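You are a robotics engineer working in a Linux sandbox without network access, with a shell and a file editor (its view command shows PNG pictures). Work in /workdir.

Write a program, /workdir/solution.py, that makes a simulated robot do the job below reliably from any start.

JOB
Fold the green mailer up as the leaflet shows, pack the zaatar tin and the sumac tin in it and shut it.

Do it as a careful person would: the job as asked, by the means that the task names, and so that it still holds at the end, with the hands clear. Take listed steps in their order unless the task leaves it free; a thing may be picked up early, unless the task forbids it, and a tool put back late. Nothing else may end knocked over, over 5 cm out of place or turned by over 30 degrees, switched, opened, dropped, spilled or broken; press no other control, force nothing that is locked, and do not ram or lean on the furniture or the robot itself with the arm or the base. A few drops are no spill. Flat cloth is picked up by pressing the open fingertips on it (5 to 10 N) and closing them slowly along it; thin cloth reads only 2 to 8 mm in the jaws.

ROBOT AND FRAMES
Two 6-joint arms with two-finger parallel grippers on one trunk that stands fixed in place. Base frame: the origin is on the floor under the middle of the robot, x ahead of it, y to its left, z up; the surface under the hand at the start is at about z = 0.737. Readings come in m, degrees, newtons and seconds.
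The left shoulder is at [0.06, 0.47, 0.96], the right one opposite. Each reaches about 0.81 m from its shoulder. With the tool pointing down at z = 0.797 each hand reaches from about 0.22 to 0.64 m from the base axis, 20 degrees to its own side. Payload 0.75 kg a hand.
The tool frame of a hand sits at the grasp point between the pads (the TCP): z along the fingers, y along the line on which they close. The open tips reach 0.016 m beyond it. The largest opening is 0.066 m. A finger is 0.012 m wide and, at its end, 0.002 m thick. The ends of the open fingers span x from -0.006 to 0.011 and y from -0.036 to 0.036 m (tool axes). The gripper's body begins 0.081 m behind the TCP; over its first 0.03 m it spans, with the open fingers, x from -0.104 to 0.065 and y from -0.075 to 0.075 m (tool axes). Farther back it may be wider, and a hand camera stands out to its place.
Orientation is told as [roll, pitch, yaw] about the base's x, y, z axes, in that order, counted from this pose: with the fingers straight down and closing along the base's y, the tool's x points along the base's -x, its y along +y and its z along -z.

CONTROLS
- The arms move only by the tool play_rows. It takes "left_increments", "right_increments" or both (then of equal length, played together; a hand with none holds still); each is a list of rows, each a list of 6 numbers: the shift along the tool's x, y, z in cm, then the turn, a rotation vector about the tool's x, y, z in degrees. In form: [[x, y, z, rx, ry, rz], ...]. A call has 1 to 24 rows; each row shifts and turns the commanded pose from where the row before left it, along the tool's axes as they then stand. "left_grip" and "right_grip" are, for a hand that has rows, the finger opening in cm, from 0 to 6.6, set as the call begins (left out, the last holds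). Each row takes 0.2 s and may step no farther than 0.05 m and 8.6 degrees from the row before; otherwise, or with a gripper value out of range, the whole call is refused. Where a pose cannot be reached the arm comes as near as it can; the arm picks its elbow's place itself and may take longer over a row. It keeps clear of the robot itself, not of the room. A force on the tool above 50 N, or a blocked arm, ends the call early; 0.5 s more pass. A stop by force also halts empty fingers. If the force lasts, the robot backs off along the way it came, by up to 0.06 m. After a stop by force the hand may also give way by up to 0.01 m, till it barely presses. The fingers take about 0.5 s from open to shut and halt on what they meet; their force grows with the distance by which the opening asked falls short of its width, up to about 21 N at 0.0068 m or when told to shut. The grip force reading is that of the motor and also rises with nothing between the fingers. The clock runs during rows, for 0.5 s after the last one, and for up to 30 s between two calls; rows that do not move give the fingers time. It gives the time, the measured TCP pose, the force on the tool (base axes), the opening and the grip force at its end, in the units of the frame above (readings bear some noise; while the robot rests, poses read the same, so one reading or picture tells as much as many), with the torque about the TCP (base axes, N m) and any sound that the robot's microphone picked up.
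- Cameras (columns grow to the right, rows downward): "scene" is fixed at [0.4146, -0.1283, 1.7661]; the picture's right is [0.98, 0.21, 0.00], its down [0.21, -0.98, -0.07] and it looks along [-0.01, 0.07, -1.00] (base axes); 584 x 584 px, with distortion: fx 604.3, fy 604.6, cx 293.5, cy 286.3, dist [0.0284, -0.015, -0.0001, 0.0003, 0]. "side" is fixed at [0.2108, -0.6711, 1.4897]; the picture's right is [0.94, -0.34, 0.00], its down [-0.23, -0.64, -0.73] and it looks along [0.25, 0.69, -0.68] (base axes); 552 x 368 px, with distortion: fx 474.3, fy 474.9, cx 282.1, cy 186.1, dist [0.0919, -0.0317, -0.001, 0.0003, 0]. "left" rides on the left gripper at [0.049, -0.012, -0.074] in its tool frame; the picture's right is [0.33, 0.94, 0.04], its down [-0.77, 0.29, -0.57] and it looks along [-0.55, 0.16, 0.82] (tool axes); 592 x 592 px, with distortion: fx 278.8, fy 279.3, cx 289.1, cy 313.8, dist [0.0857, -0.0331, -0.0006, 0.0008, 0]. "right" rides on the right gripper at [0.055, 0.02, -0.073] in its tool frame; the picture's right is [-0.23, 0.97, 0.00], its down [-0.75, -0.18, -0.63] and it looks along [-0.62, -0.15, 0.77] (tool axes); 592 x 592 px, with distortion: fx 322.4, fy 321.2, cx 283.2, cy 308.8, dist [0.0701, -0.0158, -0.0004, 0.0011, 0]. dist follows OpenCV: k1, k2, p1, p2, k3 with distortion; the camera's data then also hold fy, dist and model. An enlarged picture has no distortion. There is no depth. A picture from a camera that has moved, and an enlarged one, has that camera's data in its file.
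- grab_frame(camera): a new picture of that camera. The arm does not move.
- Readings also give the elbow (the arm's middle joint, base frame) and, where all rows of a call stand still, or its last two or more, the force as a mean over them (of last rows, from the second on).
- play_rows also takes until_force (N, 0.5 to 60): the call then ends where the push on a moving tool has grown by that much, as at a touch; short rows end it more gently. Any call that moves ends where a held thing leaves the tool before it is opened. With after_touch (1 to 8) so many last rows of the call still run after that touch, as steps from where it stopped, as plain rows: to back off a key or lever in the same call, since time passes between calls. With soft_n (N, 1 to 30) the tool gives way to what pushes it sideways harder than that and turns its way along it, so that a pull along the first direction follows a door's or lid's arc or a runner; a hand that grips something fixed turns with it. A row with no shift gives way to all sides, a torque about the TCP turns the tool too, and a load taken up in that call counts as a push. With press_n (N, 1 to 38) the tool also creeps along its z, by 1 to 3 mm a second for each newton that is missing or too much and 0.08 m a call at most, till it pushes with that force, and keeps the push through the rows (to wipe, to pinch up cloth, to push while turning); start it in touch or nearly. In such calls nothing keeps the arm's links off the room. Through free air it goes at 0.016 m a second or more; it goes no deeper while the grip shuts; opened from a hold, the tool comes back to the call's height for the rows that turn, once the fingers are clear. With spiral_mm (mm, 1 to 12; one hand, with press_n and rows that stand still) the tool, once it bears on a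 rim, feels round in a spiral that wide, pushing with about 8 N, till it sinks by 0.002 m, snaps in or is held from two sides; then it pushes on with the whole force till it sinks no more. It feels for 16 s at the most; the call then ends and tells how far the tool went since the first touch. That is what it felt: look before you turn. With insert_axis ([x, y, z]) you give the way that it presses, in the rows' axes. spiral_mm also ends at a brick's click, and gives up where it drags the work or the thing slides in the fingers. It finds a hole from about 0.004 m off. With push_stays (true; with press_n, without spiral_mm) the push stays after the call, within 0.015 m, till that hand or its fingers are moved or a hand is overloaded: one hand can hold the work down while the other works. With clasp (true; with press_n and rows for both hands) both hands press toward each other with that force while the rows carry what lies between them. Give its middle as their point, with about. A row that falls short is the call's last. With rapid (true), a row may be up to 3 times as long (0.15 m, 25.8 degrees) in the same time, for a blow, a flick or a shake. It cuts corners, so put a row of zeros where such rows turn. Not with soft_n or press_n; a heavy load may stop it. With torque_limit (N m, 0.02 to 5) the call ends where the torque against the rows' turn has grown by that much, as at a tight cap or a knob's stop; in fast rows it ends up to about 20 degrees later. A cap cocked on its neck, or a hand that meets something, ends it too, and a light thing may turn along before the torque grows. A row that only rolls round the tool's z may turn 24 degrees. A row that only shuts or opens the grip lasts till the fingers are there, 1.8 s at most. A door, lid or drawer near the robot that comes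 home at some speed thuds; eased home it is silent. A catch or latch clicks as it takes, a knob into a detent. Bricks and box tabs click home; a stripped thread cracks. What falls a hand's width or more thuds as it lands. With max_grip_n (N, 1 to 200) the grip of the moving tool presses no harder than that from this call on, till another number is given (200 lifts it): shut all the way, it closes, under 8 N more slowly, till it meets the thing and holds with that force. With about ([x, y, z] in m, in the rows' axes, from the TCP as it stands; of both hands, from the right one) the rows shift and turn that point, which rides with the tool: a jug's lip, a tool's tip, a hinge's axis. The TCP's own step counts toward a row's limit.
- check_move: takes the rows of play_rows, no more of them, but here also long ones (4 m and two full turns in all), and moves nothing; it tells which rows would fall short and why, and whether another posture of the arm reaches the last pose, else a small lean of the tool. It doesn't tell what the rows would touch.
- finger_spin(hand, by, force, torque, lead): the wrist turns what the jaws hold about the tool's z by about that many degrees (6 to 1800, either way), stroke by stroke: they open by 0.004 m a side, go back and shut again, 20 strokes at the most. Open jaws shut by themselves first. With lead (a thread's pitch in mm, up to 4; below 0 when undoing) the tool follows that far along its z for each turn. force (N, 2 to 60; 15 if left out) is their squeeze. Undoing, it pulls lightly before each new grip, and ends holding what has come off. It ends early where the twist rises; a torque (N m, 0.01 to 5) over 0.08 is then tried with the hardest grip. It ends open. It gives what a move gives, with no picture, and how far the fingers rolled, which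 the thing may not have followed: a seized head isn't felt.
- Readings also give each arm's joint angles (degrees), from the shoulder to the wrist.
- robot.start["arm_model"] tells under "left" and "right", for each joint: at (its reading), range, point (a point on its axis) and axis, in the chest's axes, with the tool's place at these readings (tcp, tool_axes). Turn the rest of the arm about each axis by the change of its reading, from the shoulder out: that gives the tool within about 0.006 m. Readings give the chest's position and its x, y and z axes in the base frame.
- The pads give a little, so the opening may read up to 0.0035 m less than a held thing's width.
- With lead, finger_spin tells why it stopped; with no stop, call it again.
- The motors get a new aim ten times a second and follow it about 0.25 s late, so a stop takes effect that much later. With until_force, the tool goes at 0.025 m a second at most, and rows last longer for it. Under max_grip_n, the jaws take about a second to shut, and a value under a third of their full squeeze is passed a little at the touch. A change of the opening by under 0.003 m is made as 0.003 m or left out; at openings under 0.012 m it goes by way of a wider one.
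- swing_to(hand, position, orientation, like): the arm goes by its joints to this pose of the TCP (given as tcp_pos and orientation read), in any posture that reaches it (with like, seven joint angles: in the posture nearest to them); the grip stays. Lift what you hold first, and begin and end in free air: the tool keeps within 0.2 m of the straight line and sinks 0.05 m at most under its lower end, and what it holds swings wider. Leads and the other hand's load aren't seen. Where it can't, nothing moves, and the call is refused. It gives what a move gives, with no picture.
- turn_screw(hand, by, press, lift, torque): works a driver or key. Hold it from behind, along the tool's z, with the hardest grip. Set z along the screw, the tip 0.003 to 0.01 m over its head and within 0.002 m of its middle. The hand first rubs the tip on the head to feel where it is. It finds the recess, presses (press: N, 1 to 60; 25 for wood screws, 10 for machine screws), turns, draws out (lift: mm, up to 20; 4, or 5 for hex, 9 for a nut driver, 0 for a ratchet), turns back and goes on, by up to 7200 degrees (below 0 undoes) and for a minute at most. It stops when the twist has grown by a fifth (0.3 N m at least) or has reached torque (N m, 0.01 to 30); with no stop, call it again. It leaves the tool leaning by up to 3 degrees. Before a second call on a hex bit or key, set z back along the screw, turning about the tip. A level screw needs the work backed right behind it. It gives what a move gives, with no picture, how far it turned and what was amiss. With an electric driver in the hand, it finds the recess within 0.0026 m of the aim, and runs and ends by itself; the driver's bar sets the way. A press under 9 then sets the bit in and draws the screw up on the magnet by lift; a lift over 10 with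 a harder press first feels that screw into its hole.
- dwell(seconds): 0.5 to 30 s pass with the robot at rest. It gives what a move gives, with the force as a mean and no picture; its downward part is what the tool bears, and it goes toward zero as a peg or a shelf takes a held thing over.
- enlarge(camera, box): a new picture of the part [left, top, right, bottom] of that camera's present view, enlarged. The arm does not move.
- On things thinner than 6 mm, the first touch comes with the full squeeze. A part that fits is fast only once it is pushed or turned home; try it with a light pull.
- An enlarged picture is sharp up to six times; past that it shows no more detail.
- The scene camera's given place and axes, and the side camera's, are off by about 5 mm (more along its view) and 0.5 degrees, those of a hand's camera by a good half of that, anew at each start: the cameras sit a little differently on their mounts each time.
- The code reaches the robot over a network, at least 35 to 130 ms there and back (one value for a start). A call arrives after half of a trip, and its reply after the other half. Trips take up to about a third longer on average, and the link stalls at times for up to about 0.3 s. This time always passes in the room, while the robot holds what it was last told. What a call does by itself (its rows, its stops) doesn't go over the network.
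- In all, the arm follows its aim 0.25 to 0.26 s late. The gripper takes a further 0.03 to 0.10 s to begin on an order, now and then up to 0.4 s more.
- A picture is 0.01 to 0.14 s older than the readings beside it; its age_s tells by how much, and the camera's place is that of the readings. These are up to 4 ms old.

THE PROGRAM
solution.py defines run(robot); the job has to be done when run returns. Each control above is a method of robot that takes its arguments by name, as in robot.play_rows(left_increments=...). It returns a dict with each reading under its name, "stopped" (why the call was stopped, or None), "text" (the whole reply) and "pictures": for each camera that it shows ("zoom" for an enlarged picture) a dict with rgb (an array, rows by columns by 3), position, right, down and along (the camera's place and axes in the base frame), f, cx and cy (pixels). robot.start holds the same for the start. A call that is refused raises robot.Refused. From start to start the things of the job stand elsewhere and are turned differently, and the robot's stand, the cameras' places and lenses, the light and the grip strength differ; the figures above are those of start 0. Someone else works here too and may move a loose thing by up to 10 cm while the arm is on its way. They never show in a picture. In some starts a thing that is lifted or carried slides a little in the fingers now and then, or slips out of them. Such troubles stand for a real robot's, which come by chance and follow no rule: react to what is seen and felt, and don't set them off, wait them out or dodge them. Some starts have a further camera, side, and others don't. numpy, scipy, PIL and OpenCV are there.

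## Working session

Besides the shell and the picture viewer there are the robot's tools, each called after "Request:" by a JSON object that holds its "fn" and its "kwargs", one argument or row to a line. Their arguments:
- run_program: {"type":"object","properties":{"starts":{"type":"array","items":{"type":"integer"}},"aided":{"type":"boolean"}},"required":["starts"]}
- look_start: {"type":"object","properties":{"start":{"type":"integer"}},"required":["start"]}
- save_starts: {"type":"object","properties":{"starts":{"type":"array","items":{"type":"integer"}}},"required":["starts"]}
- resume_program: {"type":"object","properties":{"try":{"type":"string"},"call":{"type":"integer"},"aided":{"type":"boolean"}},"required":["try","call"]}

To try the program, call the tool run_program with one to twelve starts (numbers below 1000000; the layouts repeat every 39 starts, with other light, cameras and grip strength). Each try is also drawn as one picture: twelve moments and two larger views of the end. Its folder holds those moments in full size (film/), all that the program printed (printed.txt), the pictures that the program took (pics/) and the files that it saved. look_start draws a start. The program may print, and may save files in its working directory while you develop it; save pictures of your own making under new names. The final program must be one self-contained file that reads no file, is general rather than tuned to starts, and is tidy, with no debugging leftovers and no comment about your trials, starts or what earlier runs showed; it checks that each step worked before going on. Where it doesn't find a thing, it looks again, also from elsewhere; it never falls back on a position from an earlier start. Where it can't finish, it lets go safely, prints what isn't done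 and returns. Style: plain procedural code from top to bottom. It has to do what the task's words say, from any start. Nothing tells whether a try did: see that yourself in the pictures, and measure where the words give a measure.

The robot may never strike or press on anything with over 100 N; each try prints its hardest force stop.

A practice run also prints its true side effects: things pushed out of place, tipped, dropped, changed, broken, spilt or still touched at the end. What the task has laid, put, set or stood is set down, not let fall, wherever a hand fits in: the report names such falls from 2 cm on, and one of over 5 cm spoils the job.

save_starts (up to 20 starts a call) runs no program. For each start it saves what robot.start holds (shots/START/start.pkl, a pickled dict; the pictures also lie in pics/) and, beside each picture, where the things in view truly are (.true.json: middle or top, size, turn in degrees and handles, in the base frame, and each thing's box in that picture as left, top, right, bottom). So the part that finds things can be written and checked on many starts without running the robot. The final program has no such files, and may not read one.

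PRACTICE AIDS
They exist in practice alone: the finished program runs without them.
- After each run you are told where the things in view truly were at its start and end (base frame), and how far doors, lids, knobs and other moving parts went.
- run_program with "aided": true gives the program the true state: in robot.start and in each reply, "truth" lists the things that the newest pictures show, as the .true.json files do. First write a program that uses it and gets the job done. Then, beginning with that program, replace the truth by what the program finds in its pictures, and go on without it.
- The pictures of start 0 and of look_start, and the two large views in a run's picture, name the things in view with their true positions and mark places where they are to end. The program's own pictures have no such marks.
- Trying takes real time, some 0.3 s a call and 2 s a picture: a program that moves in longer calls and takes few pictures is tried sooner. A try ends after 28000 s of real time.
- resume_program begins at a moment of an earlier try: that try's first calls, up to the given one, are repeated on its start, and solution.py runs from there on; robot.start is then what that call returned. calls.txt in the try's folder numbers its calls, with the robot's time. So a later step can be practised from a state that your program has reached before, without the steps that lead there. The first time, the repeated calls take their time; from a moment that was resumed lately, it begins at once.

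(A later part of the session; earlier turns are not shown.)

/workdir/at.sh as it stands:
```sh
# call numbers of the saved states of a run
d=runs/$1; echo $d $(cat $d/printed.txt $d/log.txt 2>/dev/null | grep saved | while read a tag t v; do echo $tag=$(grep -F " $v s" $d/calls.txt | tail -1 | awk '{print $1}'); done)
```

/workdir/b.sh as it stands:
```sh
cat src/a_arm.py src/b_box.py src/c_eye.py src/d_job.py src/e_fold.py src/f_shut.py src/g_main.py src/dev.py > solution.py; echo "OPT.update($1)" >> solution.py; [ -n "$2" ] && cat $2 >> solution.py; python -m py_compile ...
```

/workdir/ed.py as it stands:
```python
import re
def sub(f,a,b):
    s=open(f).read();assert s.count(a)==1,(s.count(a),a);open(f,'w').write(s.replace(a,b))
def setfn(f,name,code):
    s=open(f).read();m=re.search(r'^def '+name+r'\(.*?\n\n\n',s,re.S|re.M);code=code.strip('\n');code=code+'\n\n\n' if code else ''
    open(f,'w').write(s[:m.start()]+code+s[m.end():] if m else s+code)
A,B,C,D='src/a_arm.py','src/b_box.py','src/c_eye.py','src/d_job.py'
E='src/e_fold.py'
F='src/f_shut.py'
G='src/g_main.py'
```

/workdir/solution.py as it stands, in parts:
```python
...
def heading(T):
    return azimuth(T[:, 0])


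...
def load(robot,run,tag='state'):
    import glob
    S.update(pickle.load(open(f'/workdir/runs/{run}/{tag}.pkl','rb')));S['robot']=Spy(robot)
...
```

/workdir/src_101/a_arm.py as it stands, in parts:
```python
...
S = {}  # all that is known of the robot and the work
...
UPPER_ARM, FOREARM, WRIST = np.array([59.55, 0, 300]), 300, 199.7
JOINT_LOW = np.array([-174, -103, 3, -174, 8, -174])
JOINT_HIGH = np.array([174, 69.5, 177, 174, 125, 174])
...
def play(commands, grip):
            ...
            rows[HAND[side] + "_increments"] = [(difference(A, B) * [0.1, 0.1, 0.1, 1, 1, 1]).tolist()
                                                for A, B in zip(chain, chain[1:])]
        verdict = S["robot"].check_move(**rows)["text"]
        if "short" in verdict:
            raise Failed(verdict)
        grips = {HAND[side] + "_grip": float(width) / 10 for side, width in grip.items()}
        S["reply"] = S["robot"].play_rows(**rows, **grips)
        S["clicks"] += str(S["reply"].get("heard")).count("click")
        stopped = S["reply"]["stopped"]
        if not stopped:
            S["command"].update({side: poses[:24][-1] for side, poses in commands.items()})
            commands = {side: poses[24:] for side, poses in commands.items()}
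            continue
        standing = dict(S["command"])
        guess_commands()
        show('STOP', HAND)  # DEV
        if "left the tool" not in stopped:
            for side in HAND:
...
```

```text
truly, parts that move: green mailer left inner wall turns from 90 (shut) to 0 (open) degrees: 0 at the start, 0 to 109.5 on the way, 91 at the end; green mailer left wall top turns from 90 (shut) to 0 (open) degrees: 0 at the start, -0.3 to 90.7 on the way, 88.2 at the end; green mailer left outer wall turns from 90 (shut) to 0 (open) degrees: -0 at the start, -0.1 to 90.5 on the way, 89.5 at the end; green mailer left front ear turns from 90 (shut) to 0 (open) degrees: -0 at the start, -0 to 172 on the way, 89.5 at the end; green mailer left back ear turns from 90 (shut) to 0 (open) degrees: 0 at the start, -1.4 to 160.7 on the way, 89.5 at the end; green mailer front wall turns from 90 (shut) to 0 (open) degrees: 0 at the start, 0 to 90.2 on the way, 89.3 at the end; green mailer right front ear turns from 90 (shut) to 0 (open) degrees: -0 at the start, -0 to 172 on the way, 89.5 at the end; green mailer right outer wall turns from 90 (shut) to 0 (open) degrees: -0 at the start, -0 to 90.5 on the way, 89.5 at the end
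FAIL t 955.6 the tin slipped out of the fingers pack:1715 pack_tin:1446

start 75: the program ran to its end; ended at 1289 s after 1049 calls; force stops 0; side effects: none; picture: runs/102_start75/film.png
truly, at the start (base frame, m): green mailer middle [0.366, -0.146, 0.74], turned -101.0 degrees; zaatar tin middle [0.288, 0.121, 0.762], turned 97.0 degrees; green mailer inside top [0.37, -0.147, 0.742], turned -101.0 degrees; sumac tin middle [0.379, 0.124, 0.762], turned -120.0 degrees; green mailer right outer wall middle [0.342, -0.265, 0.74], turned to -0.0 degrees (shut 90.0, open 0.0); green mailer right wall top middle [0.336, -0.295, 0.74], turned to 0.0 degrees (shut 90.0, open 0.0); narrow beech board middle [0.331, 0.141, 0.744], turned -82.0 degrees; green mailer right back ear middle [0.427, -0.277, 0.74], turned to 0.0 degrees (shut 90.0, open 0.0); green mailer left front ear middle [0.306, -0.016, 0.74], turned to -0.0 degrees (shut 90.0, open 0.0); green mailer right front ear middle [0.26, -0.243, 0.74], turned to -0.0 degrees (shut 90.0, open 0.0); green mailer back wall middle [0.451, -0.163, 0.74], turned to -0.0 degrees (shut 90.0, open 0.0); green mailer right inner wall middle [0.33, -0.325, 0.74], turned to 0.0 degrees (shut 90.0, open 0.0); green mailer front wall middle [0.282, -0.129, 0.74], turned to 0.0 degrees (shut 90.0, open 0.0); green mailer left inner wall middle [0.402, 0.032, 0.74], turned to 0.0 degrees (shut 90.0, open 0.0); green mailer left wall top middle [0.396, 0.003, 0.74], turned to 0.0 degrees (shut 90.0, open 0.0); green mailer left outer wall middle [0.39, -0.028, 0.74], turned to -0.0 degrees (shut 90.0, open 0.0)
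truly, at the end (base frame, m): green mailer middle [0.37, -0.062, 0.74], turned -96.0 degrees; zaatar tin middle [0.375, -0.107, 0.755], turned 29.0 degrees; green mailer inside top [0.374, -0.063, 0.742], turned -96.0 degrees; sumac tin middle [0.379, -0.026, 0.755], turned 173.0 degrees; green mailer right wall top middle [0.361, -0.152, 0.795], turned to 90.4 degrees (shut 90.0, open 0.0); green mailer right outer wall middle [0.361, -0.155, 0.768], turned to 89.5 degrees (shut 90.0, open 0.0); green mailer right front ear middle [0.328, -0.149, 0.767], turned to 89.5 degrees (shut 90.0, open 0.0); green mailer right lid wing middle [0.362, -0.144, 0.773], turned to 88.8 degrees (shut 90.0, open 0.0); green mailer right inner wall middle [0.361, -0.148, 0.768], turned to 88.8 degrees (shut 90.0, open 0.0); green mailer right back ear middle [0.393, -0.155, 0.766], turned to 89.5 degrees (shut 90.0, open 0.0); narrow beech board middle [0.351, 0.142, 0.744], turned -82.0 degrees; green mailer lid middle [0.371, -0.062, 0.793], turned to 91.1 degrees (shut 90.0, open 0.0); green mailer front wall middle [0.311, -0.056, 0.768], turned to 89.2 degrees (shut 90.0, open 0.0); green mailer tuck flap middle [0.314, -0.057, 0.767], turned to 88.5 degrees (shut 90.0, open 0.0); green mailer back wall middle [0.428, -0.068, 0.768], turned to 91.2 degrees (shut 90.0, open 0.0); green mailer left wall top middle [0.38, 0.027, 0.795], turned to 93.4 degrees (shut 90.0, open 0.0)
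truly, parts that move: green mailer right outer wall turns from 90 (shut) to 0 (open) degrees: -0 at the start, -0 to 92.1 on the way, 89.5 at the end; green mailer right wall top turns from 90 (shut) to 0 (open) degrees: 0 at the start, -0.6 to 93.4 on the way, 90.4 at the end; green mailer right back ear turns from 90 (shut) to 0 (open) degrees: 0 at the start, -1.4 to 165.3 on the way, 89.5 at the end; green mailer left front ear turns from 90 (shut) to 0 (open) degrees: -0 at the start, -0 to 172 on the way, 89.5 at the end; green mailer right front ear turns from 90 (shut) to 0 (open) degrees: -0 at the start, -0 to 172 on the way, 89.5 at the end; green mailer back wall turns from 90 (shut) to 0 (open) degrees: -0 at the start, -0 to 92.3 on the way, 91.2 at the end; green mailer right inner wall turns from 90 (shut) to 0 (open) degrees: 0 at the start, -0.6 to 109.8 on the way, 88.8 at the end; green mailer front wall turns from 90 (shut) to 0 (open) degrees: 0 at the start, 0 to 90.8 on the way, 89.2 at the end
```

```bash
cd /workdir; cat sec.sh; sh sec.sh 102 11 16 19; echo; cat runs/102_start71/log.txt; echo; sh sec.sh 102 1 4 63; ls -v runs/102_start71/pics/*.png | head -20 | xargs -n1 basename | tr '\n' ' '
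```

```text
# sec.sh RUN FROM TO starts...
r=$1;a=$2;b=$3;shift 3
for s in "$@"; do echo == $s; awk "/saved s$a /{p=1;next} /saved s$b /{p=0} p" runs/${r}_start$s/log.txt | grep -v '^SOUND' | sed 's/stops so far.*//' | cut -c1-${W:-150} | head -${N:-99}; done
== 19
L34 topL=90/80 innerL=90/99 innerR=90/86 ERR[-2.6  2.7 -0.4]t0 72
L35 topL=90/80 innerL=90/99 innerR=90/86 [-2, 4, -1] 31
saved s12 t 883.1
L36 topL=90/80 innerL=90/99 [1, -4, 1] 61
tin zaatar 60 [0. 1. 0.]
above Le[-1,-2,-2]F[1,-1,2] box[-1,3,0,-1,0] back=89
at Le[-1,-1,-2]F[0,-1,3] 
('grip', 54.699999999999996) Le[1,-2,0]F[0,0,0] 
('over', 54.699999999999996) Le[-1,-2,-1]F[-5,12,0] 
('down', 54.699999999999996) Le[0,0,0]F[5,-6,4] box[-4,-1,0,1,0]
saved s13 t 916.1
L37 topL=90/80 innerL=90/99 innerR=90/86 ERR[-2.1  2.6 -0.4]t0 [-7, -8, 5] 64
tin sumac 60 [0.5 1.  0. ]
above Le[0,0,-3]F[-2,3,2] box[-2,3,0,0,0]
at Le[-1,-2,-2]F[0,-1,2] box[-2,1,0,0,0]
('grip', 54.699999999999996) Le[0,-2,-1]F[6,-3,-3] 
('over', 54.699999999999996) Le[-7,-25,37]F[-12,14,26] box[-39,-138,0,32,0] back=91 lid=7 wingL=2
('down', 54.699999999999996) Le[0,0,0]F[4,-6,3] box[-32,-140,0,35,0] back=90 lid=17 topL=95 innerL=85 wingL=8
saved s14 t 952.4
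L38 lid=5/11 topL=90/95 innerL=90/85 wingL=6 wingR=13/1 ERR[ 34.6 -63.5  45.5]t4 [-48, -74, -2] 4251
L39 lid=4/12 topL=90/95 innerL=90/85 wingL=-1/9 ERR[-3.7  0.   0.5]t0 [37, -61, 45] 506
L40 lid=11 topL=90/95 innerL=90/85 wingL=6 innerR=90/86 ERR[-3.  -2.6 -0.5]t0 [-1, 3, 1] 110
L41 topL=90/95 innerL=90/85 wingL=7 innerR=90/86 [-1, -4, 0] 127
('pinch', 2.0, 2.0) Le[-1,-3,2]F[3,-11,0] Re[-1,0,1]F[2,0,6] box[0,1,0,-1,0] lid=13 topL=94 wingL=2 wingR=-1
(46, 98) Le[-3,1,-3]F[4,-13,2] Re[-1,3,-2]F[6,5,0] box[-7,-1,17,1,15] lid=19 wingL=46 wingR=97
fork Le[1,-3,0]F[-5,15,-1] Re[-3,-2,-3]F[-1,-1,5] box[4,4,9,-4,7] lid=11 wingL=98 wingR=94
36 Le[1,-4,2]F[-4,13,0] Re[-5,-2,-7]F[3,1,5] box[10,6,6,-6,4] lid=39 wingL=106 wingR=91
open Le[-4,1,-2]F[6,-14,1] Re[1,0,0]F[-3,-2,3] box[-2,8,0,1,0] lid=48 wingL=87 wingR=87
down Le[-4,-1,0]F[-2,7,6] box[-4,7,0,1,0] back=91 lid=64
L42 lid=51 topL=90/94 innerL=90/86 wingL=79/88 wingR=90 ERR[-4.1 -2.9  0.1]t0 [-1, 10, 1] 46
twisted Le[3,-1,-3]F[8,-13,-1] Re[1,-3,5]F[-9,-3,4] box[2,-2,1,1,1] lid=50 tuck=98
deep Le[0,0,-5]F[-5,12,4] box[0,-2,0,1,0] lid=76 tuck=49 wingL=88 wingR=88
L43 lid=57 tuck=47 topL=90/94 innerL=90/86 wingL=79/88 innerR=90/86 ERR[-3.3 -2.9 -0.3]t0 55
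L44 lid=57 tuck=50 topL=90/94 innerL=90/86 wingL=83/88 innerR=90/86 ERR[-2.6  1.3 -0.5]t0 [-1, -4, 0] 144
saved s15 t 1089.7
FAIL t 1098.3 the left arm does not reach close_lid:1743 shut_lid:1565 reachable:148
L45 lid=56 tuck=51 topL=90/94 wingL=89 innerR=90/86 ERR[-2.7  1.6 -0.4]t0 [-6, 0, -2] 161
L46 lid=56 tuck=46/49 topL=90/94 innerL=90/86 innerR=90/86 wingR=90 ERR[-3.3 -2.5 -0.4]t0 [1, 4, 0] 48
FAIL t 1144.6 the left arm does not reach close_lid:1743 shut_lid:1565 reachable:148
L47 lid=56 tuck=49 topL=90/94 wingL=89 innerR=90/87 ERR[-3.5  1.1 -0.1]t0 [-8, -4, -1] 153
L48 lid=55 tuck=46 topL=90/94 innerL=90/86 innerR=90/87 wingR=90 ERR[-4.  -2.6 -0.1]t0 [1, 4, 0] 50
FAIL t 1190.3 the left arm does not reach close_lid:1743 shut_lid:1565 reachable:148

blank [319.4 -63.7] 1 0.91
board [288.9 242.8] 10 [227  99] 0.12
board [287.8 250. ] 10 [227  99] 0.15
board [286.6 251. ] 9 [221  99] 0.23
FAIL t 22.5 the board is not to be seen make_room:1039 clear_board:987 find_board:892
blank [319.4 -63.7] 1 0.91
board [362.9 257.2] 12 [184  99] 0.11
board [290.8 250.5] 10 [227  99] 0.15
board [289.2 250.4] 9 [224 101] 0.25
FAIL t 46.3 the board is not to be seen make_room:1039 clear_board:987 find_board:892
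blank [319.4 -63.7] 1 0.91
board [362.9 257.7] 12 [184  99] 0.11
board [288.9 250.5] 9 [227 100] 0.14
board [289.1 252.2] 9 [224  99] 0.26
FAIL t 70.0 the board is not to be seen make_room:1039 clear_board:987 find_board:892

== 63
cal 0.39 20 103 {1: array([-0.5,  0.1, -0.4,  2.1,  0.5,  0.1]), -1: array([-1. , -0.3, -0.2,  3.5, -0. , -1.8])} {1: array([-1.4, -0. ,  5.4,  0.2,  
saved s2 t 194.1
slid Le[7,5,0]F[0,0,18] Re[2,-2,0]F[8,4,5] box[-3,-1,-2,-3,0]
L1 [8, 0, 3] 59
L2 157
L3 144
('in', 4, 5, 1, 0, 1) box[-1,-2,-2,0,0]
top Re[-15,19,-3]F[8,7,-2]  wingR=1
L4 back=-0 135
sinks [np.float64(2.8)]
('in', 4, 5, 1, 0, 1) box[-2,-1,-2,0,0]
top Re[-17,20,-5]F[9,7,-3] box[-2,0,-2,0,0] back=6 lid=-1
L5 back=5 151
over Re[1,3,2]F[8,5,-2] box[-1,-2,-2,-1,0] back=81 lid=10 wingL=1 wingR=4
L6 back=35 199
saved s3 t 291.0
slid Le[1,1,0]F[-14,6,15] Re[4,-3,0]F[-10,-2,13] box[60,-7,-2,-1,0] back=35 lid=1 fearR=-0 wingR=1
L7 [-19, -4, 2] 86
L8 155
slid Le[0,1,0]F[-11,3,13] Re[6,-3,0]F[-10,-7,15] box[17,1,-2,-2,0]
L9 57
L10 170
over Re[-11,12,37]F[2,1,1] box[-1,-3,-2,0,0] back=31 lid=-0
L11 back=31 161
FAIL t 360.4 the back wall fell back crease_back_wall:1621
L12 front=-0 back=31? outerL=-2 topL=-0 innerL=2 fearL=5/0 bearL=0 88
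L13 front=1 back=31 outerR=-1 topR=0 innerR=1 fearR=6/-0 bearR=1 125
FAIL t 393.6 right hand would fall short: row 7 (row 7: the arm is stretched; short by 0.021 m and 4.0 degrees; another pos crease_back_wall:1620 push
L14 front=-0 back=31? outerL=-1 topL=0 innerL=0 fearL=3/0 bearL=0 87
L15 front=-1 back=32 outerR=-1 topR=-0 innerR=1 fearR=6/-0 bearR=2 125
FAIL t 425.3 right hand would fall short: row 7 (row 7: the arm is stretched; short by 0.02 m and 4.0 degrees; another post crease_back_wall:1620 push
000_left.png 000_right.png 000_scene.png 000_side.png 005_scene.png 008_scene.png 011_left.png 014_scene.png 017_left.png 020_left.png 024_left.png 028_left.png 031_scene.png 034_left.png 037_left.png 041_left.png 044_left.png 047_left.png 051_left.png 055_left.png 
```

```bash
cd /workdir && sed -n 1,75p src/f_shut.py
```

```text
# ---------------------------------------------------------------- packing and shutting

def carry(side, goal):
    """The hand that holds the mailer slides it to goal (base frame)."""
    way = difference(S["box"], goal)
    move({side: [twist(way * part) @ aimed(side) for part in np.linspace(0, 1, 5)]}, 12, force={side: (0, 0, -2)})
    S["box"] = goal


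def grasping(top, turn=0):
    """The left hand round a tin whose top is there (mailer's frame)."""
    return level((*top, turn)) @ tool((2, 0, -17), 15, 180, 180)


def take_tin(name):
    """Grips a tin where its neighbour and the trunk leave room. Gives the hand's pose."""
    top, other = (apply(np.linalg.inv(S["box"]), S["tins"][which]) for which in (name, TINS[name == TINS[0]]))

    def ease(turn):
        T = grasping(top, turn)
        fingers = apply(T, [(x, y, -12) for x in (-10, 10) for y in (-40, 40)])
        room = min(np.linalg.norm((fingers - other)[:, :2], axis=1).min() - 29, 20)
        return room - abs(turn - 60) / 20 - 100 * (not all(in_reach(1, S["box"] @ shifted(T, z=z)) for z in (0, 70)))

    turn = max(range(0, 281, 10), key=ease)
    work(1, [shifted(grasping(top, turn), z=z) for z in (70, 45)], 35, 66, rest=2)
    seen = ring_middle(hand_picture(1), S["tins"][name])
    log('tin', name, turn, None if seen is None else seen - S["tins"][name])  # DEV
    check(seen is not None and np.linalg.norm(seen - S["tins"][name]) < 8, f"the {name} tin has been moved")
    pick = grasping(apply(np.linalg.inv(S["box"]), seen), turn)
    work(1, [shifted(pick, z=38), shifted(pick, z=26)], 6)
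    show('above', [1])  # DEV
    pick = shifted(pick, *0.7 * (aimed(1) - here(1))[:2, 3])
    work(1, shifted(pick, z=6), 6)
    show('at', [1])  # DEV
    check(here(1)[2, 3] < pick[2, 3] + 12, f"a finger has come down on the {name} tin")
    work(1, pick, 6)
    work(1, pick, grip=0, rest=4)
    show(('grip', opening(1)), [1])  # DEV
    check(opening(1) > 42, f"the fingers missed the {name} tin")
    return pick


def set_tin_down(place):
    work(1, shifted(place, z=8), 6, rest=0)
    down = touch_down({1: shifted(place, z=2)}, 8)[1]
    show(('down', opening(1)), [1])  # DEV
    check(opening(1) > 42, "the tin slipped out of the fingers")
    work(1, down, grip=min(66, opening(1) + 9), rest=3)
    work(1, [back_off(down, 25), back_off(down, 110)], 12, rest=0)


def pack_tin(name):
    """Takes a tin from where it stands, carries it low and sets it down in the mailer's free half."""
    other = S["tins"][TINS[name == TINS[0]]]
    taken = apply(np.linalg.inv(S["box"]), other)[1] if in_mailer(other) else 33
    top = np.array([6, np.clip(taken - np.copysign(70, taken), -48, 48), CARD / 2 + TIN])
    pick, place = take_tin(name), grasping(top)
    beside = shifted(place, -25, 150 - top[1])
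    try:
        work(1, [shifted(pick, z=40), shifted(beside, z=45)], 20, rest=0)
        check(opening(1) > 42, "the tin slipped out of the fingers")
        work(1, [shifted(beside, 0, -10, 74), shifted(place, -20, 40 - top[1], 74), shifted(place, -4, 0, 30)], 20)
    except Failed:
        if opening(1) > 42:
            work(1, [shifted(here(1), z=30), shifted(pick, z=75), shifted(pick, z=30)], 20)
            set_tin_down(pick)
        raise
    show(('over', opening(1)), [1])  # DEV
    set_tin_down(place)
    S["tins"][name] = apply(S["box"], top)


def fold_wings():
    """Both hands fold the wings in, and lower the lid till the side walls keep them.
```

```bash
cd /workdir && sh at.sh 102_start19; sh at.sh 102_start63; awk '$2>916 && $2<953' runs/102_start19/calls.txt | grep -v check_move | tr '\n' ';'; echo; python - <<'EOF'
import pickle
exec(open('solution.py').read())
for t in ('s13','s14'):
    st=pickle.load(open(f'runs/102_start19/{t}.pkl','rb'));print(st['box'][:3,3],heading(st['box']),st['tins'],st['board'][:3,3])
EOF
python tmp/mont.py tmp/m.png 3 450 runs/102_start71/pics/020_left.png runs/102_start71/pics/024_left.png runs/102_start71/pics/014_scene.png; sed -n '/^def push_over/,/^def /p' src/e_fold.py
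```

```text
runs/102_start19 s1=151 s2=216 s3=267 s4=322 s5=405 s6=436 s7=501 s8=547 s9=654 s10=711 s11=772 s12=791 s13=827 s14=863 s15=960
runs/102_start63 s1=171 s2=236 s3=346
827 916.1 s play_rows;829 921.4 s play_rows;830 921.4 s grab_frame;832 924.2 s play_rows;833 924.3 s grab_frame;835 926.0 s play_rows;836 926.1 s grab_frame;838 930.5 s play_rows;839 930.6 s grab_frame;841 932.5 s play_rows;843 934.1 s play_rows;845 935.4 s play_rows;847 937.0 s play_rows;849 940.0 s play_rows;851 943.0 s play_rows;853 944.6 s play_rows;855 945.5 s play_rows;857 947.4 s play_rows;859 948.2 s play_rows;861 949.6 s play_rows;863 952.4 s play_rows;
[374.3  -0.6 743.4] -0.49066114362895713 {'zaatar': array([380. , -37.6, 772.9]), 'sumac': array([462. , 266.6, 770.4])} [435.2 284.4 752.4]
[366.9  -8.8 743.4] 4.1411677590493 {'zaatar': array([380. , -37.6, 772.9]), 'sumac': array([370. ,  31.8, 772.9])} [435.2 284.4 752.4]
def push_over(side, name, edge, slant, gap, flip, turn, rises, goal, depth, newtons):
    """Sets a pad behind the raised edge of a panel and folds it to goal. Gives the way back."""
    hinge, (reach, along), start = crease(name, as_left(side)), edge, slope(side, name)
    depth = min(depth, reach * sin(start) - 3)

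    def at(angle):
        share = np.clip((angle - rises[1] + 15) / 30, 0, 1)
        behind = pad(hinge, angle, (reach - depth * share, along, -CARD / 2), np.clip(angle, *rises), slant, gap, flip, turn)
        return back_off(behind, -depth * (1 - share))

    clear = pose(hinge[:3, 0] * 9)
    work(side, [shifted(clear @ at(start), z=80), shifted(clear @ back_off(at(start), depth), z=10)], 35, gap, rest=0)
    work(side, [clear @ back_off(at(start), depth), clear @ at(start)], 8)
    work(side, at(start), 4, force=-hinge[:3, 0] * min(newtons, 4), rest=0)
    folding = np.linspace(start, goal, 16)
    work(side, [at(a) for a in folding], 15,
         force=[against(hinge, a, np.interp(np.clip(a, *rises) - a, (15, 55), (0, 5)), newtons, turn) for a in folding])
    show('over', [side])  # DEV
    rest = max(0.55 * goal - 10, start + 5)
    return [at(a) for a in np.linspace(goal, rest, 8)] + [clear @ back_off(at(rest), 60)]


def pinching(name, angle, place, slant, flip, angles):
```

View /workdir/tmp/m.png

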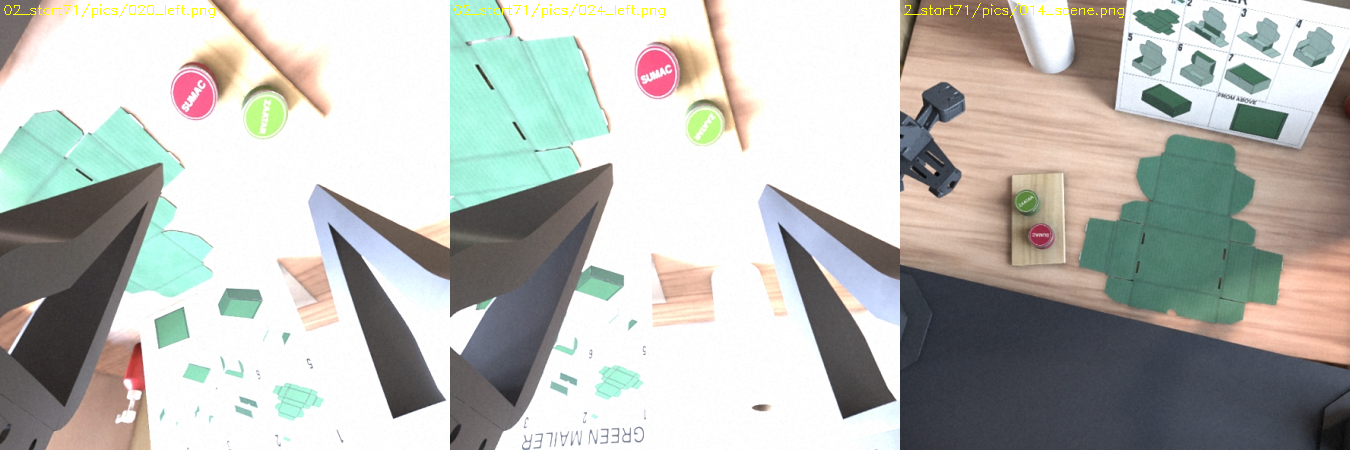

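```bash
cd /workdir && awk '$2>330 && $2<362' runs/102_start63/calls.txt | grep -v check_move | tr '\n' ';'; sh b.sh "stop=1,run='102_start63',first=3,last=3,talk=1,set=dict(fine=('push_over',4,9,-1))"
```

```text
405 331.9 s play_rows;406 332.0 s grab_frame;408 335.2 s play_rows;410 336.5 s play_rows;412 339.4 s play_rows;414 340.2 s play_rows;416 342.4 s play_rows;418 344.2 s play_rows;420 345.5 s play_rows;422 351.1 s play_rows;424 353.4 s play_rows;426 358.2 s play_rows;428 360.4 s play_rows;429 360.5 s grab_frame;430 361.3 s grab_frame;431 361.4 s enlarge;
```

Request:
{"fn": "resume_program", "kwargs": {
  "try": "102_start63",
  "call": 346,
  "aided": true
}}

```text
start 63: the program ran to its end; ended at 369 s after 101 calls; force stops 0; side effects: tin board was pushed out of place; picture: runs/103_start63/film.png
truly, at the start (base frame, m): green mailer middle [0.341, -0.036, 0.748], turned -39.0 degrees; zaatar tin middle [0.26, 0.318, 0.771], turned -7.0 degrees; green mailer inside top [0.343, -0.033, 0.75], turned -39.0 degrees; sumac tin middle [0.225, 0.217, 0.771], turned 160.0 degrees; green mailer front wall middle [0.287, -0.104, 0.748], turned to 0.0 degrees (shut 90.0, open 0.0); green mailer back wall middle [0.395, 0.031, 0.748], turned to -0.0 degrees (shut 90.0, open 0.0); green mailer right outer wall middle [0.435, -0.112, 0.748], turned to -0.0 degrees (shut 90.0, open 0.0); green mailer right front ear middle [0.378, -0.175, 0.748], turned to -0.0 degrees (shut 90.0, open 0.0); green mailer left lid wing middle [0.369, 0.162, 0.748], turned to 0.0 degrees (shut 90.0, open 0.0); green mailer left outer wall middle [0.246, 0.039, 0.748], turned to -0.0 degrees (shut 90.0, open 0.0); green mailer right wall top middle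 [0.459, -0.131, 0.748], turned to 0.0 degrees (shut 90.0, open 0.0); green mailer right back ear middle [0.485, -0.042, 0.748], turned to 0.0 degrees (shut 90.0, open 0.0); green mailer left front ear middle [0.197, -0.03, 0.748], turned to -0.0 degrees (shut 90.0, open 0.0); green mailer tuck flap middle [0.499, 0.161, 0.748], turned to -0.0 degrees (shut 90.0, open 0.0); green mailer left back ear middle [0.304, 0.103, 0.748], turned to 0.0 degrees (shut 90.0, open 0.0); green mailer left wall top middle [0.222, 0.059, 0.748], turned to 0.0 degrees (shut 90.0, open 0.0)
truly, at the end (base frame, m): green mailer middle [0.384, -0.04, 0.748], turned -90.0 degrees; zaatar tin middle [0.352, 0.411, 0.771], turned -5.0 degrees; green mailer inside top [0.388, -0.04, 0.75], turned -90.0 degrees; sumac tin middle [0.321, 0.308, 0.771], turned 162.0 degrees; green mailer left inner wall middle [0.383, 0.142, 0.748], turned to 0.2 degrees (shut 90.0, open 0.0); green mailer left wall top middle [0.383, 0.111, 0.748], turned to -0.2 degrees (shut 90.0, open 0.0); green mailer left lid wing middle [0.485, 0.062, 0.854], turned to 1.2 degrees (shut 90.0, open 0.0); green mailer right lid wing middle [0.486, -0.142, 0.854], turned to 1.5 degrees (shut 90.0, open 0.0); green mailer left outer wall middle [0.383, 0.081, 0.748], turned to 0.0 degrees (shut 90.0, open 0.0); green mailer left back ear middle [0.453, 0.076, 0.772], turned to -1.3 degrees (shut 90.0, open 0.0); green mailer left front ear middle [0.298, 0.075, 0.748], turned to 0.1 degrees (shut 90.0, open 0.0); green mailer right wall top middle [0.384, -0.192, 0.748], turned to -0.2 degrees (shut 90.0, open 0.0); green mailer right outer wall middle [0.384, -0.161, 0.748], turned to 0.0 degrees (shut 90.0, open 0.0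); green mailer right back ear middle [0.454, -0.156, 0.772], turned to -1.3 degrees (shut 90.0, open 0.0); green mailer right inner wall middle [0.385, -0.223, 0.748], turned to 0.2 degrees (shut 90.0, open 0.0); green mailer right front ear middle [0.299, -0.157, 0.748], turned to 0.1 degrees (shut 90.0, open 0.0)
truly, parts that move: green mailer front wall turns from 90 (shut) to 0 (open) degrees: 0 at the start, 0 to 0.4 on the way, 0.4 at the end; green mailer back wall turns from 90 (shut) to 0 (open) degrees: -0 at the start, -0.5 to 82.5 on the way, 67.4 at the end; green mailer right outer wall turns from 90 (shut) to 0 (open) degrees: -0 at the start, -0.4 to 0.1 on the way, 0 at the end; green mailer right front ear turns from 90 (shut) to 0 (open) degrees: -0 at the start, -4.1 to 0.1 on the way, 0.1 at the end; green mailer left lid wing turns from 90 (shut) to 0 (open) degrees: 0 at the start, 0 to 1.2 on the way, 1.2 at the end; green mailer left outer wall turns from 90 (shut) to 0 (open) degrees: -0 at the start, -0.4 to 0.2 on the way, 0 at the end; green mailer right wall top turns from 90 (shut) to 0 (open) degrees: 0 at the start, -0.2 to 0.1 on the way, -0.2 at the end; green mailer right back ear turns from 90 (shut) to 0 (open) degrees: 0 at the start, -1.3 to 0 on the way, -1.3 at the end
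slid Le[2,1,0]F[-12,7,15] Re[4,-3,0]F[-11,-5,14] box[61,-6,-2,-2,0] back=35 fearR=-0 wingR=1
L7 [-19, -3, 1] 84
L8 wingL=-2/1 169
slid Le[4,7,0]F[-14,10,16] Re[6,-5,0]F[-13,-11,19] box[13,-2,-2,0,0]
L9 [-5, -3, 1] 55
L10 169
(0, [97, -113, 152], [1, 5, 6]) Re[121,28,2]F[-8,-6,-2] box[-1,-2,-2,0,0] back=31 lid=-0
(4, [188, -92, 133], [0, 3, 16]) Re[211,49,-17]F[8,5,2] 
(8, [190, -99, 99], [-4, 5, 3]) Re[214,42,-51]F[0,0,2] 
('p', 6, [186, -84, 72]) Re[2,10,-23]F[-9,-5,1] 
('p', 3, [174, -83, 67]) Re[-8,3,-1]F[9,4,-3] 
(0, [153, -81, 92], [-3, 9, 25]) Re[-20,5,24]F[16,6,-2] box[-2,-2,-2,-1,0] back=42
(4, [121, -80, 120], [0, 4, 22]) Re[-52,6,52]F[12,7,-2] box[-3,-2,-1,-1,0] back=55 lid=3
(8, [85, -82, 136], [1, 4, 21]) Re[-89,4,69]F[11,6,-2] box[-3,-2,-2,-1,0] back=69 lid=5
(12, [48, -85, 140], [-1, 3, 17]) Re[-125,0,73]F[8,7,-1]  back=82 lid=6
(16, [11, -89, 135], [-2, 3, 13]) Re[-162,-4,68]F[8,6,-1]  wingR=2
(20, [-21, -92, 123], [-3, 3, 12]) Re[-194,-6,56]F[6,5,-1] 
(24, [-50, -93, 103], [-2, 3, 11]) Re[-223,-7,35]F[5,4,-1] 
(28, [-69, -94, 84], [-3, 2, 0]) Re[-242,-9,17]F[1,0,3]  lid=10 bearL=-2 wingR=5
over Re[1,0,1]F[1,0,3] 
L11 back=67 [-3, 1, 0] 208
```

```bash
cd /workdir && python - <<'EOF'
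import pickle,glob
exec(open('solution.py').read())
for r in ('102_start63','103_start63'):
  for f in sorted(glob.glob(f'runs/{r}/look*.pkl'))[-10:]:
    d=pickle.load(open(f,'rb'));g=d['pics'][0]['side'];print(r[:3],f[-6:-4],g,d['hands'][g][:3,3],d['hands'][-g][:3,3],d['box'][:2,3])
EOF
grep -h "^top" runs/102_start*/log.txt | grep -v "Le\[" | grep back= | cut -c1-70; tail -5 runs/102_start63/printed.txt | cut -c1-300; sed -n '/^def look(/,/^def /p' src/e_fold.py
```

```text
102 06 -1 [ -21.9 -137.6  151.1] [-30.4  63.2   4.3] [310.9 -37.1]
102 07 1 [-27.9 141.1 151.3] [   0.1 -150.3  110.5] [394.  -37.3]
102 08 -1 [ -22.8 -138.4  151.9] [ -4.4 144.8 151.3] [374.9 -41. ]
102 09 1 [-26.8 138.7 151.1] [   2.6 -148.3  111.3] [394.  -37.3]
102 10 -1 [ -21.7 -136.3  152.9] [-24.9 138.7 151.1] [392.4 -37.3]
102 11 -1 [ -31.8 -126.7  192. ] [ -3.6 178.8   3.6] [391.2 -36.1]
102 12 1 [-25.7 139.  151.2] [ -31.3 -127.2  192.1] [391.2 -35.7]
102 13 -1 [ -29.8 -125.6  192.2] [-25.8 139.1 151.2] [391.7 -35.8]
102 14 1 [-26.1 139.6 149.9] [ -28.6 -125.8  192.1] [390.3 -35.6]
102 15 -1 [ -30.4 -127.8  192.9] [-26.7 138.5 149.9] [390.8 -34.6]
103 07 1 [-28.4 140.3 150.5] [  -0.5 -150.1  110.5] [394.  -37.3]
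103 08 -1 [ -22.1 -138.7  152.3] [ -6.6 143.1 150.5] [374.9 -40. ]
103 09 1 [-27.1 138.6 151.5] [   1.  -148.4  111.7] [394.  -37.3]
103 10 -1 [ -22.1 -137.4  152.6] [-20.4 141.3 151.5] [388.6 -39.9]
103 11 -1 [ -23.9 -138.7  149.5] [ -4.7 180.3   3.8] [387.5 -39.1]
top Re[0,2,3]F[12,2,0] box[-3,-1,3,-1,0] back=35 lid=14 wingR=6
top Re[0,1,2]F[12,2,0]  back=35 lid=13 wingR=7
top Re[-15,17,-3]F[9,7,-1] box[-4,0,3,-1,0] back=4 lid=-1
top Re[-1,3,2]F[13,3,0]  back=36 lid=13 wingR=5
top Re[0,1,0]F[12,0,0] box[-2,5,1,0,0] back=34 lid=14 wingR=6
top Re[0,1,2]F[12,2,0] box[-5,0,2,-1,0] back=35 lid=13 wingR=6
top Re[-21,18,-4]F[7,6,-2]  back=6 lid=-2
top Re[0,1,0]F[12,2,0]  back=35 lid=13 wingR=7
top Re[-17,20,-5]F[9,7,-3] box[-2,0,-2,0,0] back=6 lid=-1
top Re[-16,18,-3]F[7,5,-3]  back=7 lid=-2
top Re[-16,17,-3]F[7,5,-2] box[1,-3,-1,-1,0] back=6 lid=-2
top Re[0,2,1]F[12,3,0] box[1,-1,0,-1,0] back=34 lid=14 wingR=6
FAIL t 360.4 the back wall fell back crease_back_wall:1621
FAIL t 393.6 right hand would fall short: row 7 (row 7: the arm is stretched; short by 0.021 m and 4.0 degrees; another pos crease_back_wall:1620 push_over:1175
FAIL t 425.3 right hand would fall short: row 7 (row 7: the arm is stretched; short by 0.02 m and 4.0 degrees; another post crease_back_wall:1620 push_over:1175
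def look(side, expected=None, views=VIEWS[:1]):
    """This hand looks where the mailer lies and how its creases stand. Gives them as as_left does.

    expected holds the creases that were just worked on, with the angles at which they should have come to rest.
    """
    expected, before = as_left(side, expected or {}), S["box"]
    S["angles"].update(expected)
    for places in (views, VIEWS[::-1], VIEWS):
        pictures = []
        for place in places:
            work(side, place, 40, 66, rest=2)
            pin(side)
            pictures.append(hand_picture(side))
        keep(pictures,list(expected));bef=S['box'],dict(S['angles'])  # DEV
        box, angles, misfit = fit_mailer(pictures, list(expected))
        settled, S["box"] = close_to(box, 25, 10) and misfit < 3500, box
        S["angles"],angles0=angles,S["angles"];looked(bef,expected,misfit);S["angles"]=angles0  # DEV
        if settled:
            worked = ["lid"] + [name for name, angle in S["angles"].items() if angle]
            S["angles"] = {name: max(angle, 0) if name in worked or angle > 12 else 0 for name, angle in angles.items()}
            check(S["force"][-side][2] > -10 or close_to(before, 25, 10), "the mailer has been moved")
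            return as_left(side)
    raise Failed("the mailer does not look as it should")


def slope(side, name):
```

```bash
cd /workdir && cat > solution.py <<'EOF'
def run(robot):
    print([l for l in robot.start['text'].split('\n') if not l.startswith(('left','chest'))], robot.start['stopped'], [k for k in robot.start if not k.startswith(('left','right'))])
EOF
```

```text
(no output)
```

Request:
{"fn": "resume_program", "kwargs": {
  "try": "102_start63",
  "call": 416,
  "aided": true
}}

```text
start 63: the program ran to its end; ended at 342 s after 0 calls; force stops 0; side effects: tin board was pushed out of place; parcel left inner is still touched; picture: runs/104_start63/film.png
truly, at the start (base frame, m): green mailer middle [0.341, -0.036, 0.748], turned -39.0 degrees; zaatar tin middle [0.26, 0.318, 0.771], turned -7.0 degrees; green mailer inside top [0.343, -0.033, 0.75], turned -39.0 degrees; sumac tin middle [0.225, 0.217, 0.771], turned 160.0 degrees; green mailer front wall middle [0.287, -0.104, 0.748], turned to 0.0 degrees (shut 90.0, open 0.0); green mailer back wall middle [0.395, 0.031, 0.748], turned to -0.0 degrees (shut 90.0, open 0.0); green mailer right outer wall middle [0.435, -0.112, 0.748], turned to -0.0 degrees (shut 90.0, open 0.0); green mailer right front ear middle [0.378, -0.175, 0.748], turned to -0.0 degrees (shut 90.0, open 0.0); green mailer left lid wing middle [0.369, 0.162, 0.748], turned to 0.0 degrees (shut 90.0, open 0.0); green mailer left outer wall middle [0.246, 0.039, 0.748], turned to -0.0 degrees (shut 90.0, open 0.0); green mailer right wall top middle [0.459, -0.131, 0.748], turned to 0.0 degrees (shut 90.0, open 0.0); green mailer right back ear middle [0.485, -0.042, 0.748], turned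 to 0.0 degrees (shut 90.0, open 0.0); green mailer left front ear middle [0.197, -0.03, 0.748], turned to -0.0 degrees (shut 90.0, open 0.0); green mailer tuck flap middle [0.499, 0.161, 0.748], turned to -0.0 degrees (shut 90.0, open 0.0); green mailer left back ear middle [0.304, 0.103, 0.748], turned to 0.0 degrees (shut 90.0, open 0.0); green mailer left wall top middle [0.222, 0.059, 0.748], turned to 0.0 degrees (shut 90.0, open 0.0)
truly, at the end (base frame, m): green mailer middle [0.39, -0.039, 0.748], turned -90.0 degrees; zaatar tin middle [0.352, 0.411, 0.771], turned -5.0 degrees; green mailer inside top [0.394, -0.039, 0.75], turned -90.0 degrees; sumac tin middle [0.321, 0.308, 0.771], turned 162.0 degrees; green mailer left inner wall middle [0.39, 0.143, 0.748], turned to 0.2 degrees (shut 90.0, open 0.0); green mailer left wall top middle [0.39, 0.113, 0.748], turned to -0.1 degrees (shut 90.0, open 0.0); green mailer left outer wall middle [0.39, 0.082, 0.748], turned to -0.0 degrees (shut 90.0, open 0.0); green mailer left front ear middle [0.305, 0.077, 0.748], turned to 0.0 degrees (shut 90.0, open 0.0); green mailer left back ear middle [0.471, 0.077, 0.762], turned to 0.0 degrees (shut 90.0, open 0.0); green mailer right lid wing middle [0.547, -0.141, 0.807], turned to 1.4 degrees (shut 90.0, open 0.0); green mailer tuck flap middle [0.615, -0.038, 0.848], turned to 0.6 degrees (shut 90.0, open 0.0); green mailer lid middle [0.545, -0.038, 0.806], turned to -0.3 degrees (shut 90.0, open 0.0); green mailer left lid wing middle [0.546, 0.064, 0.807], turned to 1.2 degrees (shut 90.0, open 0.0); green mailer right back ear middle [0.472, -0.154, 0.762], turned to 0.0 degrees (shut 90.0, open 0.0); green mailer front wall middle [0.304, -0.039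, 0.748], turned to 0.4 degrees (shut 90.0, open 0.0); green mailer back wall middle [0.473, -0.039, 0.762], turned to 31.3 degrees (shut 90.0, open 0.0)
truly, parts that move: green mailer front wall turns from 90 (shut) to 0 (open) degrees: 0 at the start, 0 to 0.4 on the way, 0.4 at the end; green mailer back wall turns from 90 (shut) to 0 (open) degrees: -0 at the start, -0 to 34.8 on the way, 31.3 at the end; green mailer right outer wall turns from 90 (shut) to 0 (open) degrees: -0 at the start, -0.1 to -0 on the way, 0 at the end; green mailer right front ear turns from 90 (shut) to 0 (open) degrees: -0 at the start, -1.3 to -0 on the way, -0 at the end; green mailer left lid wing turns from 90 (shut) to 0 (open) degrees: 0 at the start, 0 to 1.2 on the way, 1.2 at the end; green mailer left outer wall turns from 90 (shut) to 0 (open) degrees: -0 at the start, -0 to 0.1 on the way, -0 at the end; green mailer right wall top turns from 90 (shut) to 0 (open) degrees: 0 at the start, -0.2 to 0 on the way, -0.1 at the end; green mailer right back ear turns from 90 (shut) to 0 (open) degrees: 0 at the start, 0 to 0 on the way, 0 at the end
['t: 342.4', 'right_tcp_pos: [0.5754, -0.1274, 0.9079]', 'right_orientation: [9.0, -20.7, 74.8]', 'right_wrist_force: [-4.3, -2.9, -0.1]', 'right_torque: [-0.02, -0.17, -0.08]', 'right_grip_width: 0.0396', 'right_gripper_force: 0.0', 'right_joint angles: [26.9, 64.5, 0.0, 14.5, 21.4, 93.5, -46.9]', 'right_elbow: [0.324, -0.3361, 1.035]', 'right hand out of reach, approached as far as the arm can: row 7 (row 7: the arm is stretched; short by 0.004 m and 1.0 degrees)', "right joints allow a turn about the tool's z of: [220.0, -130.0]"] None ['stopped', 'text', 't', 'chest position', 'chest axes', 'truth', 'pictures', 'arm_model']
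```

```bash
cd /workdir && cat > tmp/e.py <<'EOF'
from ed import *
sub(A,'JOINT_LOW = np.array([-174, -103, 3,','JOINT_LOW = np.array([-174, -103, 27,')
sub(A,'''        stopped = S["reply"]["stopped"]
''','''        stopped = "a hand has fallen short" if "out of reach" in S["reply"]["text"] else S["reply"]["stopped"]
''')
EOF
PYTHONPATH=. python tmp/e.py; sh b.sh "stop=1,run='102_start19',first=13,last=13,talk=1,set=dict(zs=2,fine=('pack_tin',3,9,1))"
```

```text
(no output)
```

Request:
{"fn": "resume_program", "kwargs": {
  "try": "102_start19",
  "call": 827,
  "aided": true
}}

```text
start 19: the program ran to its end; ended at 964 s after 85 calls; force stops 0; side effects: tin board was pushed out of place; picture: runs/105_start19/film.png
truly, at the start (base frame, m): green mailer middle [0.377, -0.246, 0.743], turned -88.0 degrees; zaatar tin middle [0.357, 0.044, 0.766], turned 69.0 degrees; green mailer inside top [0.381, -0.246, 0.745], turned -88.0 degrees; sumac tin middle [0.46, 0.023, 0.766], turned 129.0 degrees; green mailer right outer wall middle [0.381, -0.367, 0.743], turned to -0.0 degrees (shut 90.0, open 0.0); green mailer right wall top middle [0.382, -0.398, 0.743], turned to 0.0 degrees (shut 90.0, open 0.0); green mailer right inner wall middle [0.384, -0.428, 0.743], turned to 0.0 degrees (shut 90.0, open 0.0); green mailer right back ear middle [0.466, -0.359, 0.743], turned to 0.0 degrees (shut 90.0, open 0.0); green mailer right front ear middle [0.296, -0.365, 0.743], turned to -0.0 degrees (shut 90.0, open 0.0); green mailer back wall middle [0.464, -0.243, 0.743], turned to -0.0 degrees (shut 90.0, open 0.0); green mailer right lid wing middle [0.554, -0.342, 0.743], turned to 0.0 degrees (shut 90.0, open 0.0); green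 mailer left inner wall middle [0.37, -0.064, 0.743], turned to 0.0 degrees (shut 90.0, open 0.0); green mailer front wall middle [0.291, -0.249, 0.743], turned to 0.0 degrees (shut 90.0, open 0.0); green mailer left wall top middle [0.372, -0.094, 0.743], turned to 0.0 degrees (shut 90.0, open 0.0); green mailer left front ear middle [0.288, -0.133, 0.743], turned to -0.0 degrees (shut 90.0, open 0.0); narrow beech board middle [0.433, 0.036, 0.747], turned -88.0 degrees
truly, at the end (base frame, m): green mailer middle [0.345, -0.15, 0.743], turned -51.0 degrees; zaatar tin middle [0.371, -0.165, 0.759], turned 38.0 degrees; green mailer inside top [0.348, -0.147, 0.745], turned -51.0 degrees; sumac tin middle [0.361, 0.031, 0.756], turned 69.0 degrees; green mailer left lid wing middle [0.312, -0.045, 0.855], turned to 5.8 degrees (shut 90.0, open 0.0); green mailer left wall top middle [0.288, -0.079, 0.798], turned to 91.6 degrees (shut 90.0, open 0.0); green mailer left outer wall middle [0.286, -0.077, 0.771], turned to 89.5 degrees (shut 90.0, open 0.0); green mailer left inner wall middle [0.291, -0.082, 0.771], turned to 87.6 degrees (shut 90.0, open 0.0); green mailer lid middle [0.378, -0.123, 0.854], turned to 14.6 degrees (shut 90.0, open 0.0); green mailer tuck flap middle [0.361, -0.136, 0.932], turned to -0.1 degrees (shut 90.0, open 0.0); green mailer back wall middle [0.39, -0.113, 0.771], turned to 90.8 degrees (shut 90.0, open 0.0); green mailer front wall middle [0.299, -0.186, 0.771], turned to 90.1 degrees (shut 90.0, open 0.0); green mailer right lid wing middle [0.441, -0.203, 0.855], turned to 1.2 degrees (shut 90.0, open 0.0); green mailer right wall top middle [0.401, -0.22, 0.798], turned to 92.7 degrees (shut 90.0, open 0.0); green mailer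 right outer wall middle [0.403, -0.223, 0.771], turned to 89.5 degrees (shut 90.0, open 0.0); green mailer right inner wall middle [0.399, -0.217, 0.771], turned to 86.5 degrees (shut 90.0, open 0.0)
truly, parts that move: green mailer right outer wall turns from 90 (shut) to 0 (open) degrees: -0 at the start, -0 to 92.1 on the way, 89.5 at the end; green mailer right wall top turns from 90 (shut) to 0 (open) degrees: 0 at the start, -0.1 to 94 on the way, 92.7 at the end; green mailer right inner wall turns from 90 (shut) to 0 (open) degrees: 0 at the start, 0 to 109.5 on the way, 86.5 at the end; green mailer right back ear turns from 90 (shut) to 0 (open) degrees: 0 at the start, -1.3 to 168.1 on the way, 89.5 at the end; green mailer right front ear turns from 90 (shut) to 0 (open) degrees: -0 at the start, -0 to 172 on the way, 89.5 at the end; green mailer back wall turns from 90 (shut) to 0 (open) degrees: -0 at the start, -0 to 92.3 on the way, 90.8 at the end; green mailer right lid wing turns from 90 (shut) to 0 (open) degrees: 0 at the start, 0 to 6.6 on the way, 1.2 at the end; green mailer left inner wall turns from 90 (shut) to 0 (open) degrees: 0 at the start, 0 to 109.6 on the way, 87.6 at the end
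L37 topL=90/80 innerL=90/99 innerR=90/86 ERR[-2.4  2.7 -0.4]t0 [-7, -8, 5] 63
(0, [114, 260, 102], [4, -1, 8]) Le[1,-2,-4]F[-7,4,1] box[-2,3,0,0,0]
(3, [114, 260, 99], [4, -1, 8]) Le[1,-2,-8]F[-6,3,1] 
(6, [113, 262, 94], [1, 0, 6]) Le[0,0,-12]F[-2,1,1] 
(9, [114, 260, 92], [2, 1, 4]) Le[1,-2,-14]F[0,-2,2] 
(12, [114, 261, 87], [2, 1, 6]) Le[1,-1,-19]F[1,-1,3] 
(15, [114, 261, 64], [2, 0, 4]) Le[1,-1,-43]F[2,0,3] 
tin sumac 60 [0. 1. 0.]
('p', 6, [114, 265, 43]) Le[0,1,-22]F[-3,3,2] 
above Le[0,0,-3]F[-3,3,2] 
('p', 5, [112, 264, 23]) Le[-2,-1,-22]F[-2,2,2] box[-1,3,0,0,0]
at Le[-3,-1,-2]F[-2,2,2] 
('p', 3, [113, 263, 16]) Le[-2,-1,-9]F[-2,1,4] 
('p', 5, [113, 263, 17]) Le[-1,-1,-2]F[6,-4,-5] box[-1,2,0,0,0]
('grip', 54.699999999999996) Le[-1,-1,-2]F[6,-4,-5] 
(0, [100, 251, 57], [6, -3, 17]) Le[-15,-13,38]F[6,-5,-4] 
(3, [60, 217, 57], [6, -3, 16]) Le[-55,-48,37]F[5,-6,-4] 
(6, [22, 184, 57], [4, -5, 15]) Le[-93,-81,37]F[6,-5,-3] box[-25,-14,0,11,0] back=91 lid=4 wingL=3
(9, [-16, 149, 56], [1, -4, 14]) Le[-131,-116,37]F[2,-3,-4] box[-53,-37,0,27,0] lid=7
(0, [-15, 121, 85], [1, -4, 8]) Le[2,-29,28]F[-4,7,1] box[-57,-45,0,30,0] lid=2 wingL=2
(3, [-14, 71, 86], [2, -4, 9]) Le[3,-79,29]F[-4,8,0] box[-53,-95,0,32,0]
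(6, [-7, 29, 83], [4, 5, -2]) Le[10,-121,25]F[-4,5,11] box[-43,-131,0,31,0] lid=6
(9, [-3, 13, 79], [10, 22, -27]) Le[14,-137,21]F[-12,13,26] box[-35,-138,0,32,0] lid=10 wingL=4
('over', 54.699999999999996) Le[-7,-28,36]F[-12,13,26] 
('p', 4, [16, 36, 24]) Le[12,-4,-19]F[1,0,1] box[-32,-138,0,34,0] lid=14 topL=92 innerL=88 wingL=6
('p', 1, [11, 37, 18]) Le[3,-4,-2]F[1,0,2] 
('p', 6, [3, 40, 11]) Le[-5,-1,-3]F[0,0,-1] 
('p', 1, [-1, 39, 10]) Le[-9,-2,-5]F[3,-5,-1] 
sinks [np.float64(1.5)]
('p', 1, [-3, 39, 9]) Le[-6,-1,-3]F[4,-4,0] 
('down', 54.699999999999996) Le[-2,0,-1]F[4,-4,0] 
('p', 4, [-1, 37, 11]) Le[0,-1,1]F[0,2,-2] box[-32,-139,0,35,0]
(0, [-7, 35, 33], [2, -3, 21]) Le[-6,-3,23]F[5,-8,-4] 
(3, [-15, 36, 64], [1, -3, 21]) Le[-14,-3,54]F[5,-8,-4] 
(6, [-23, 35, 96], [2, -5, 24]) Le[-23,-3,86]F[0,-1,-4] 
(9, [-29, 35, 116], [2, -5, 25]) Le[-29,-3,106]F[1,-2,-4]
```

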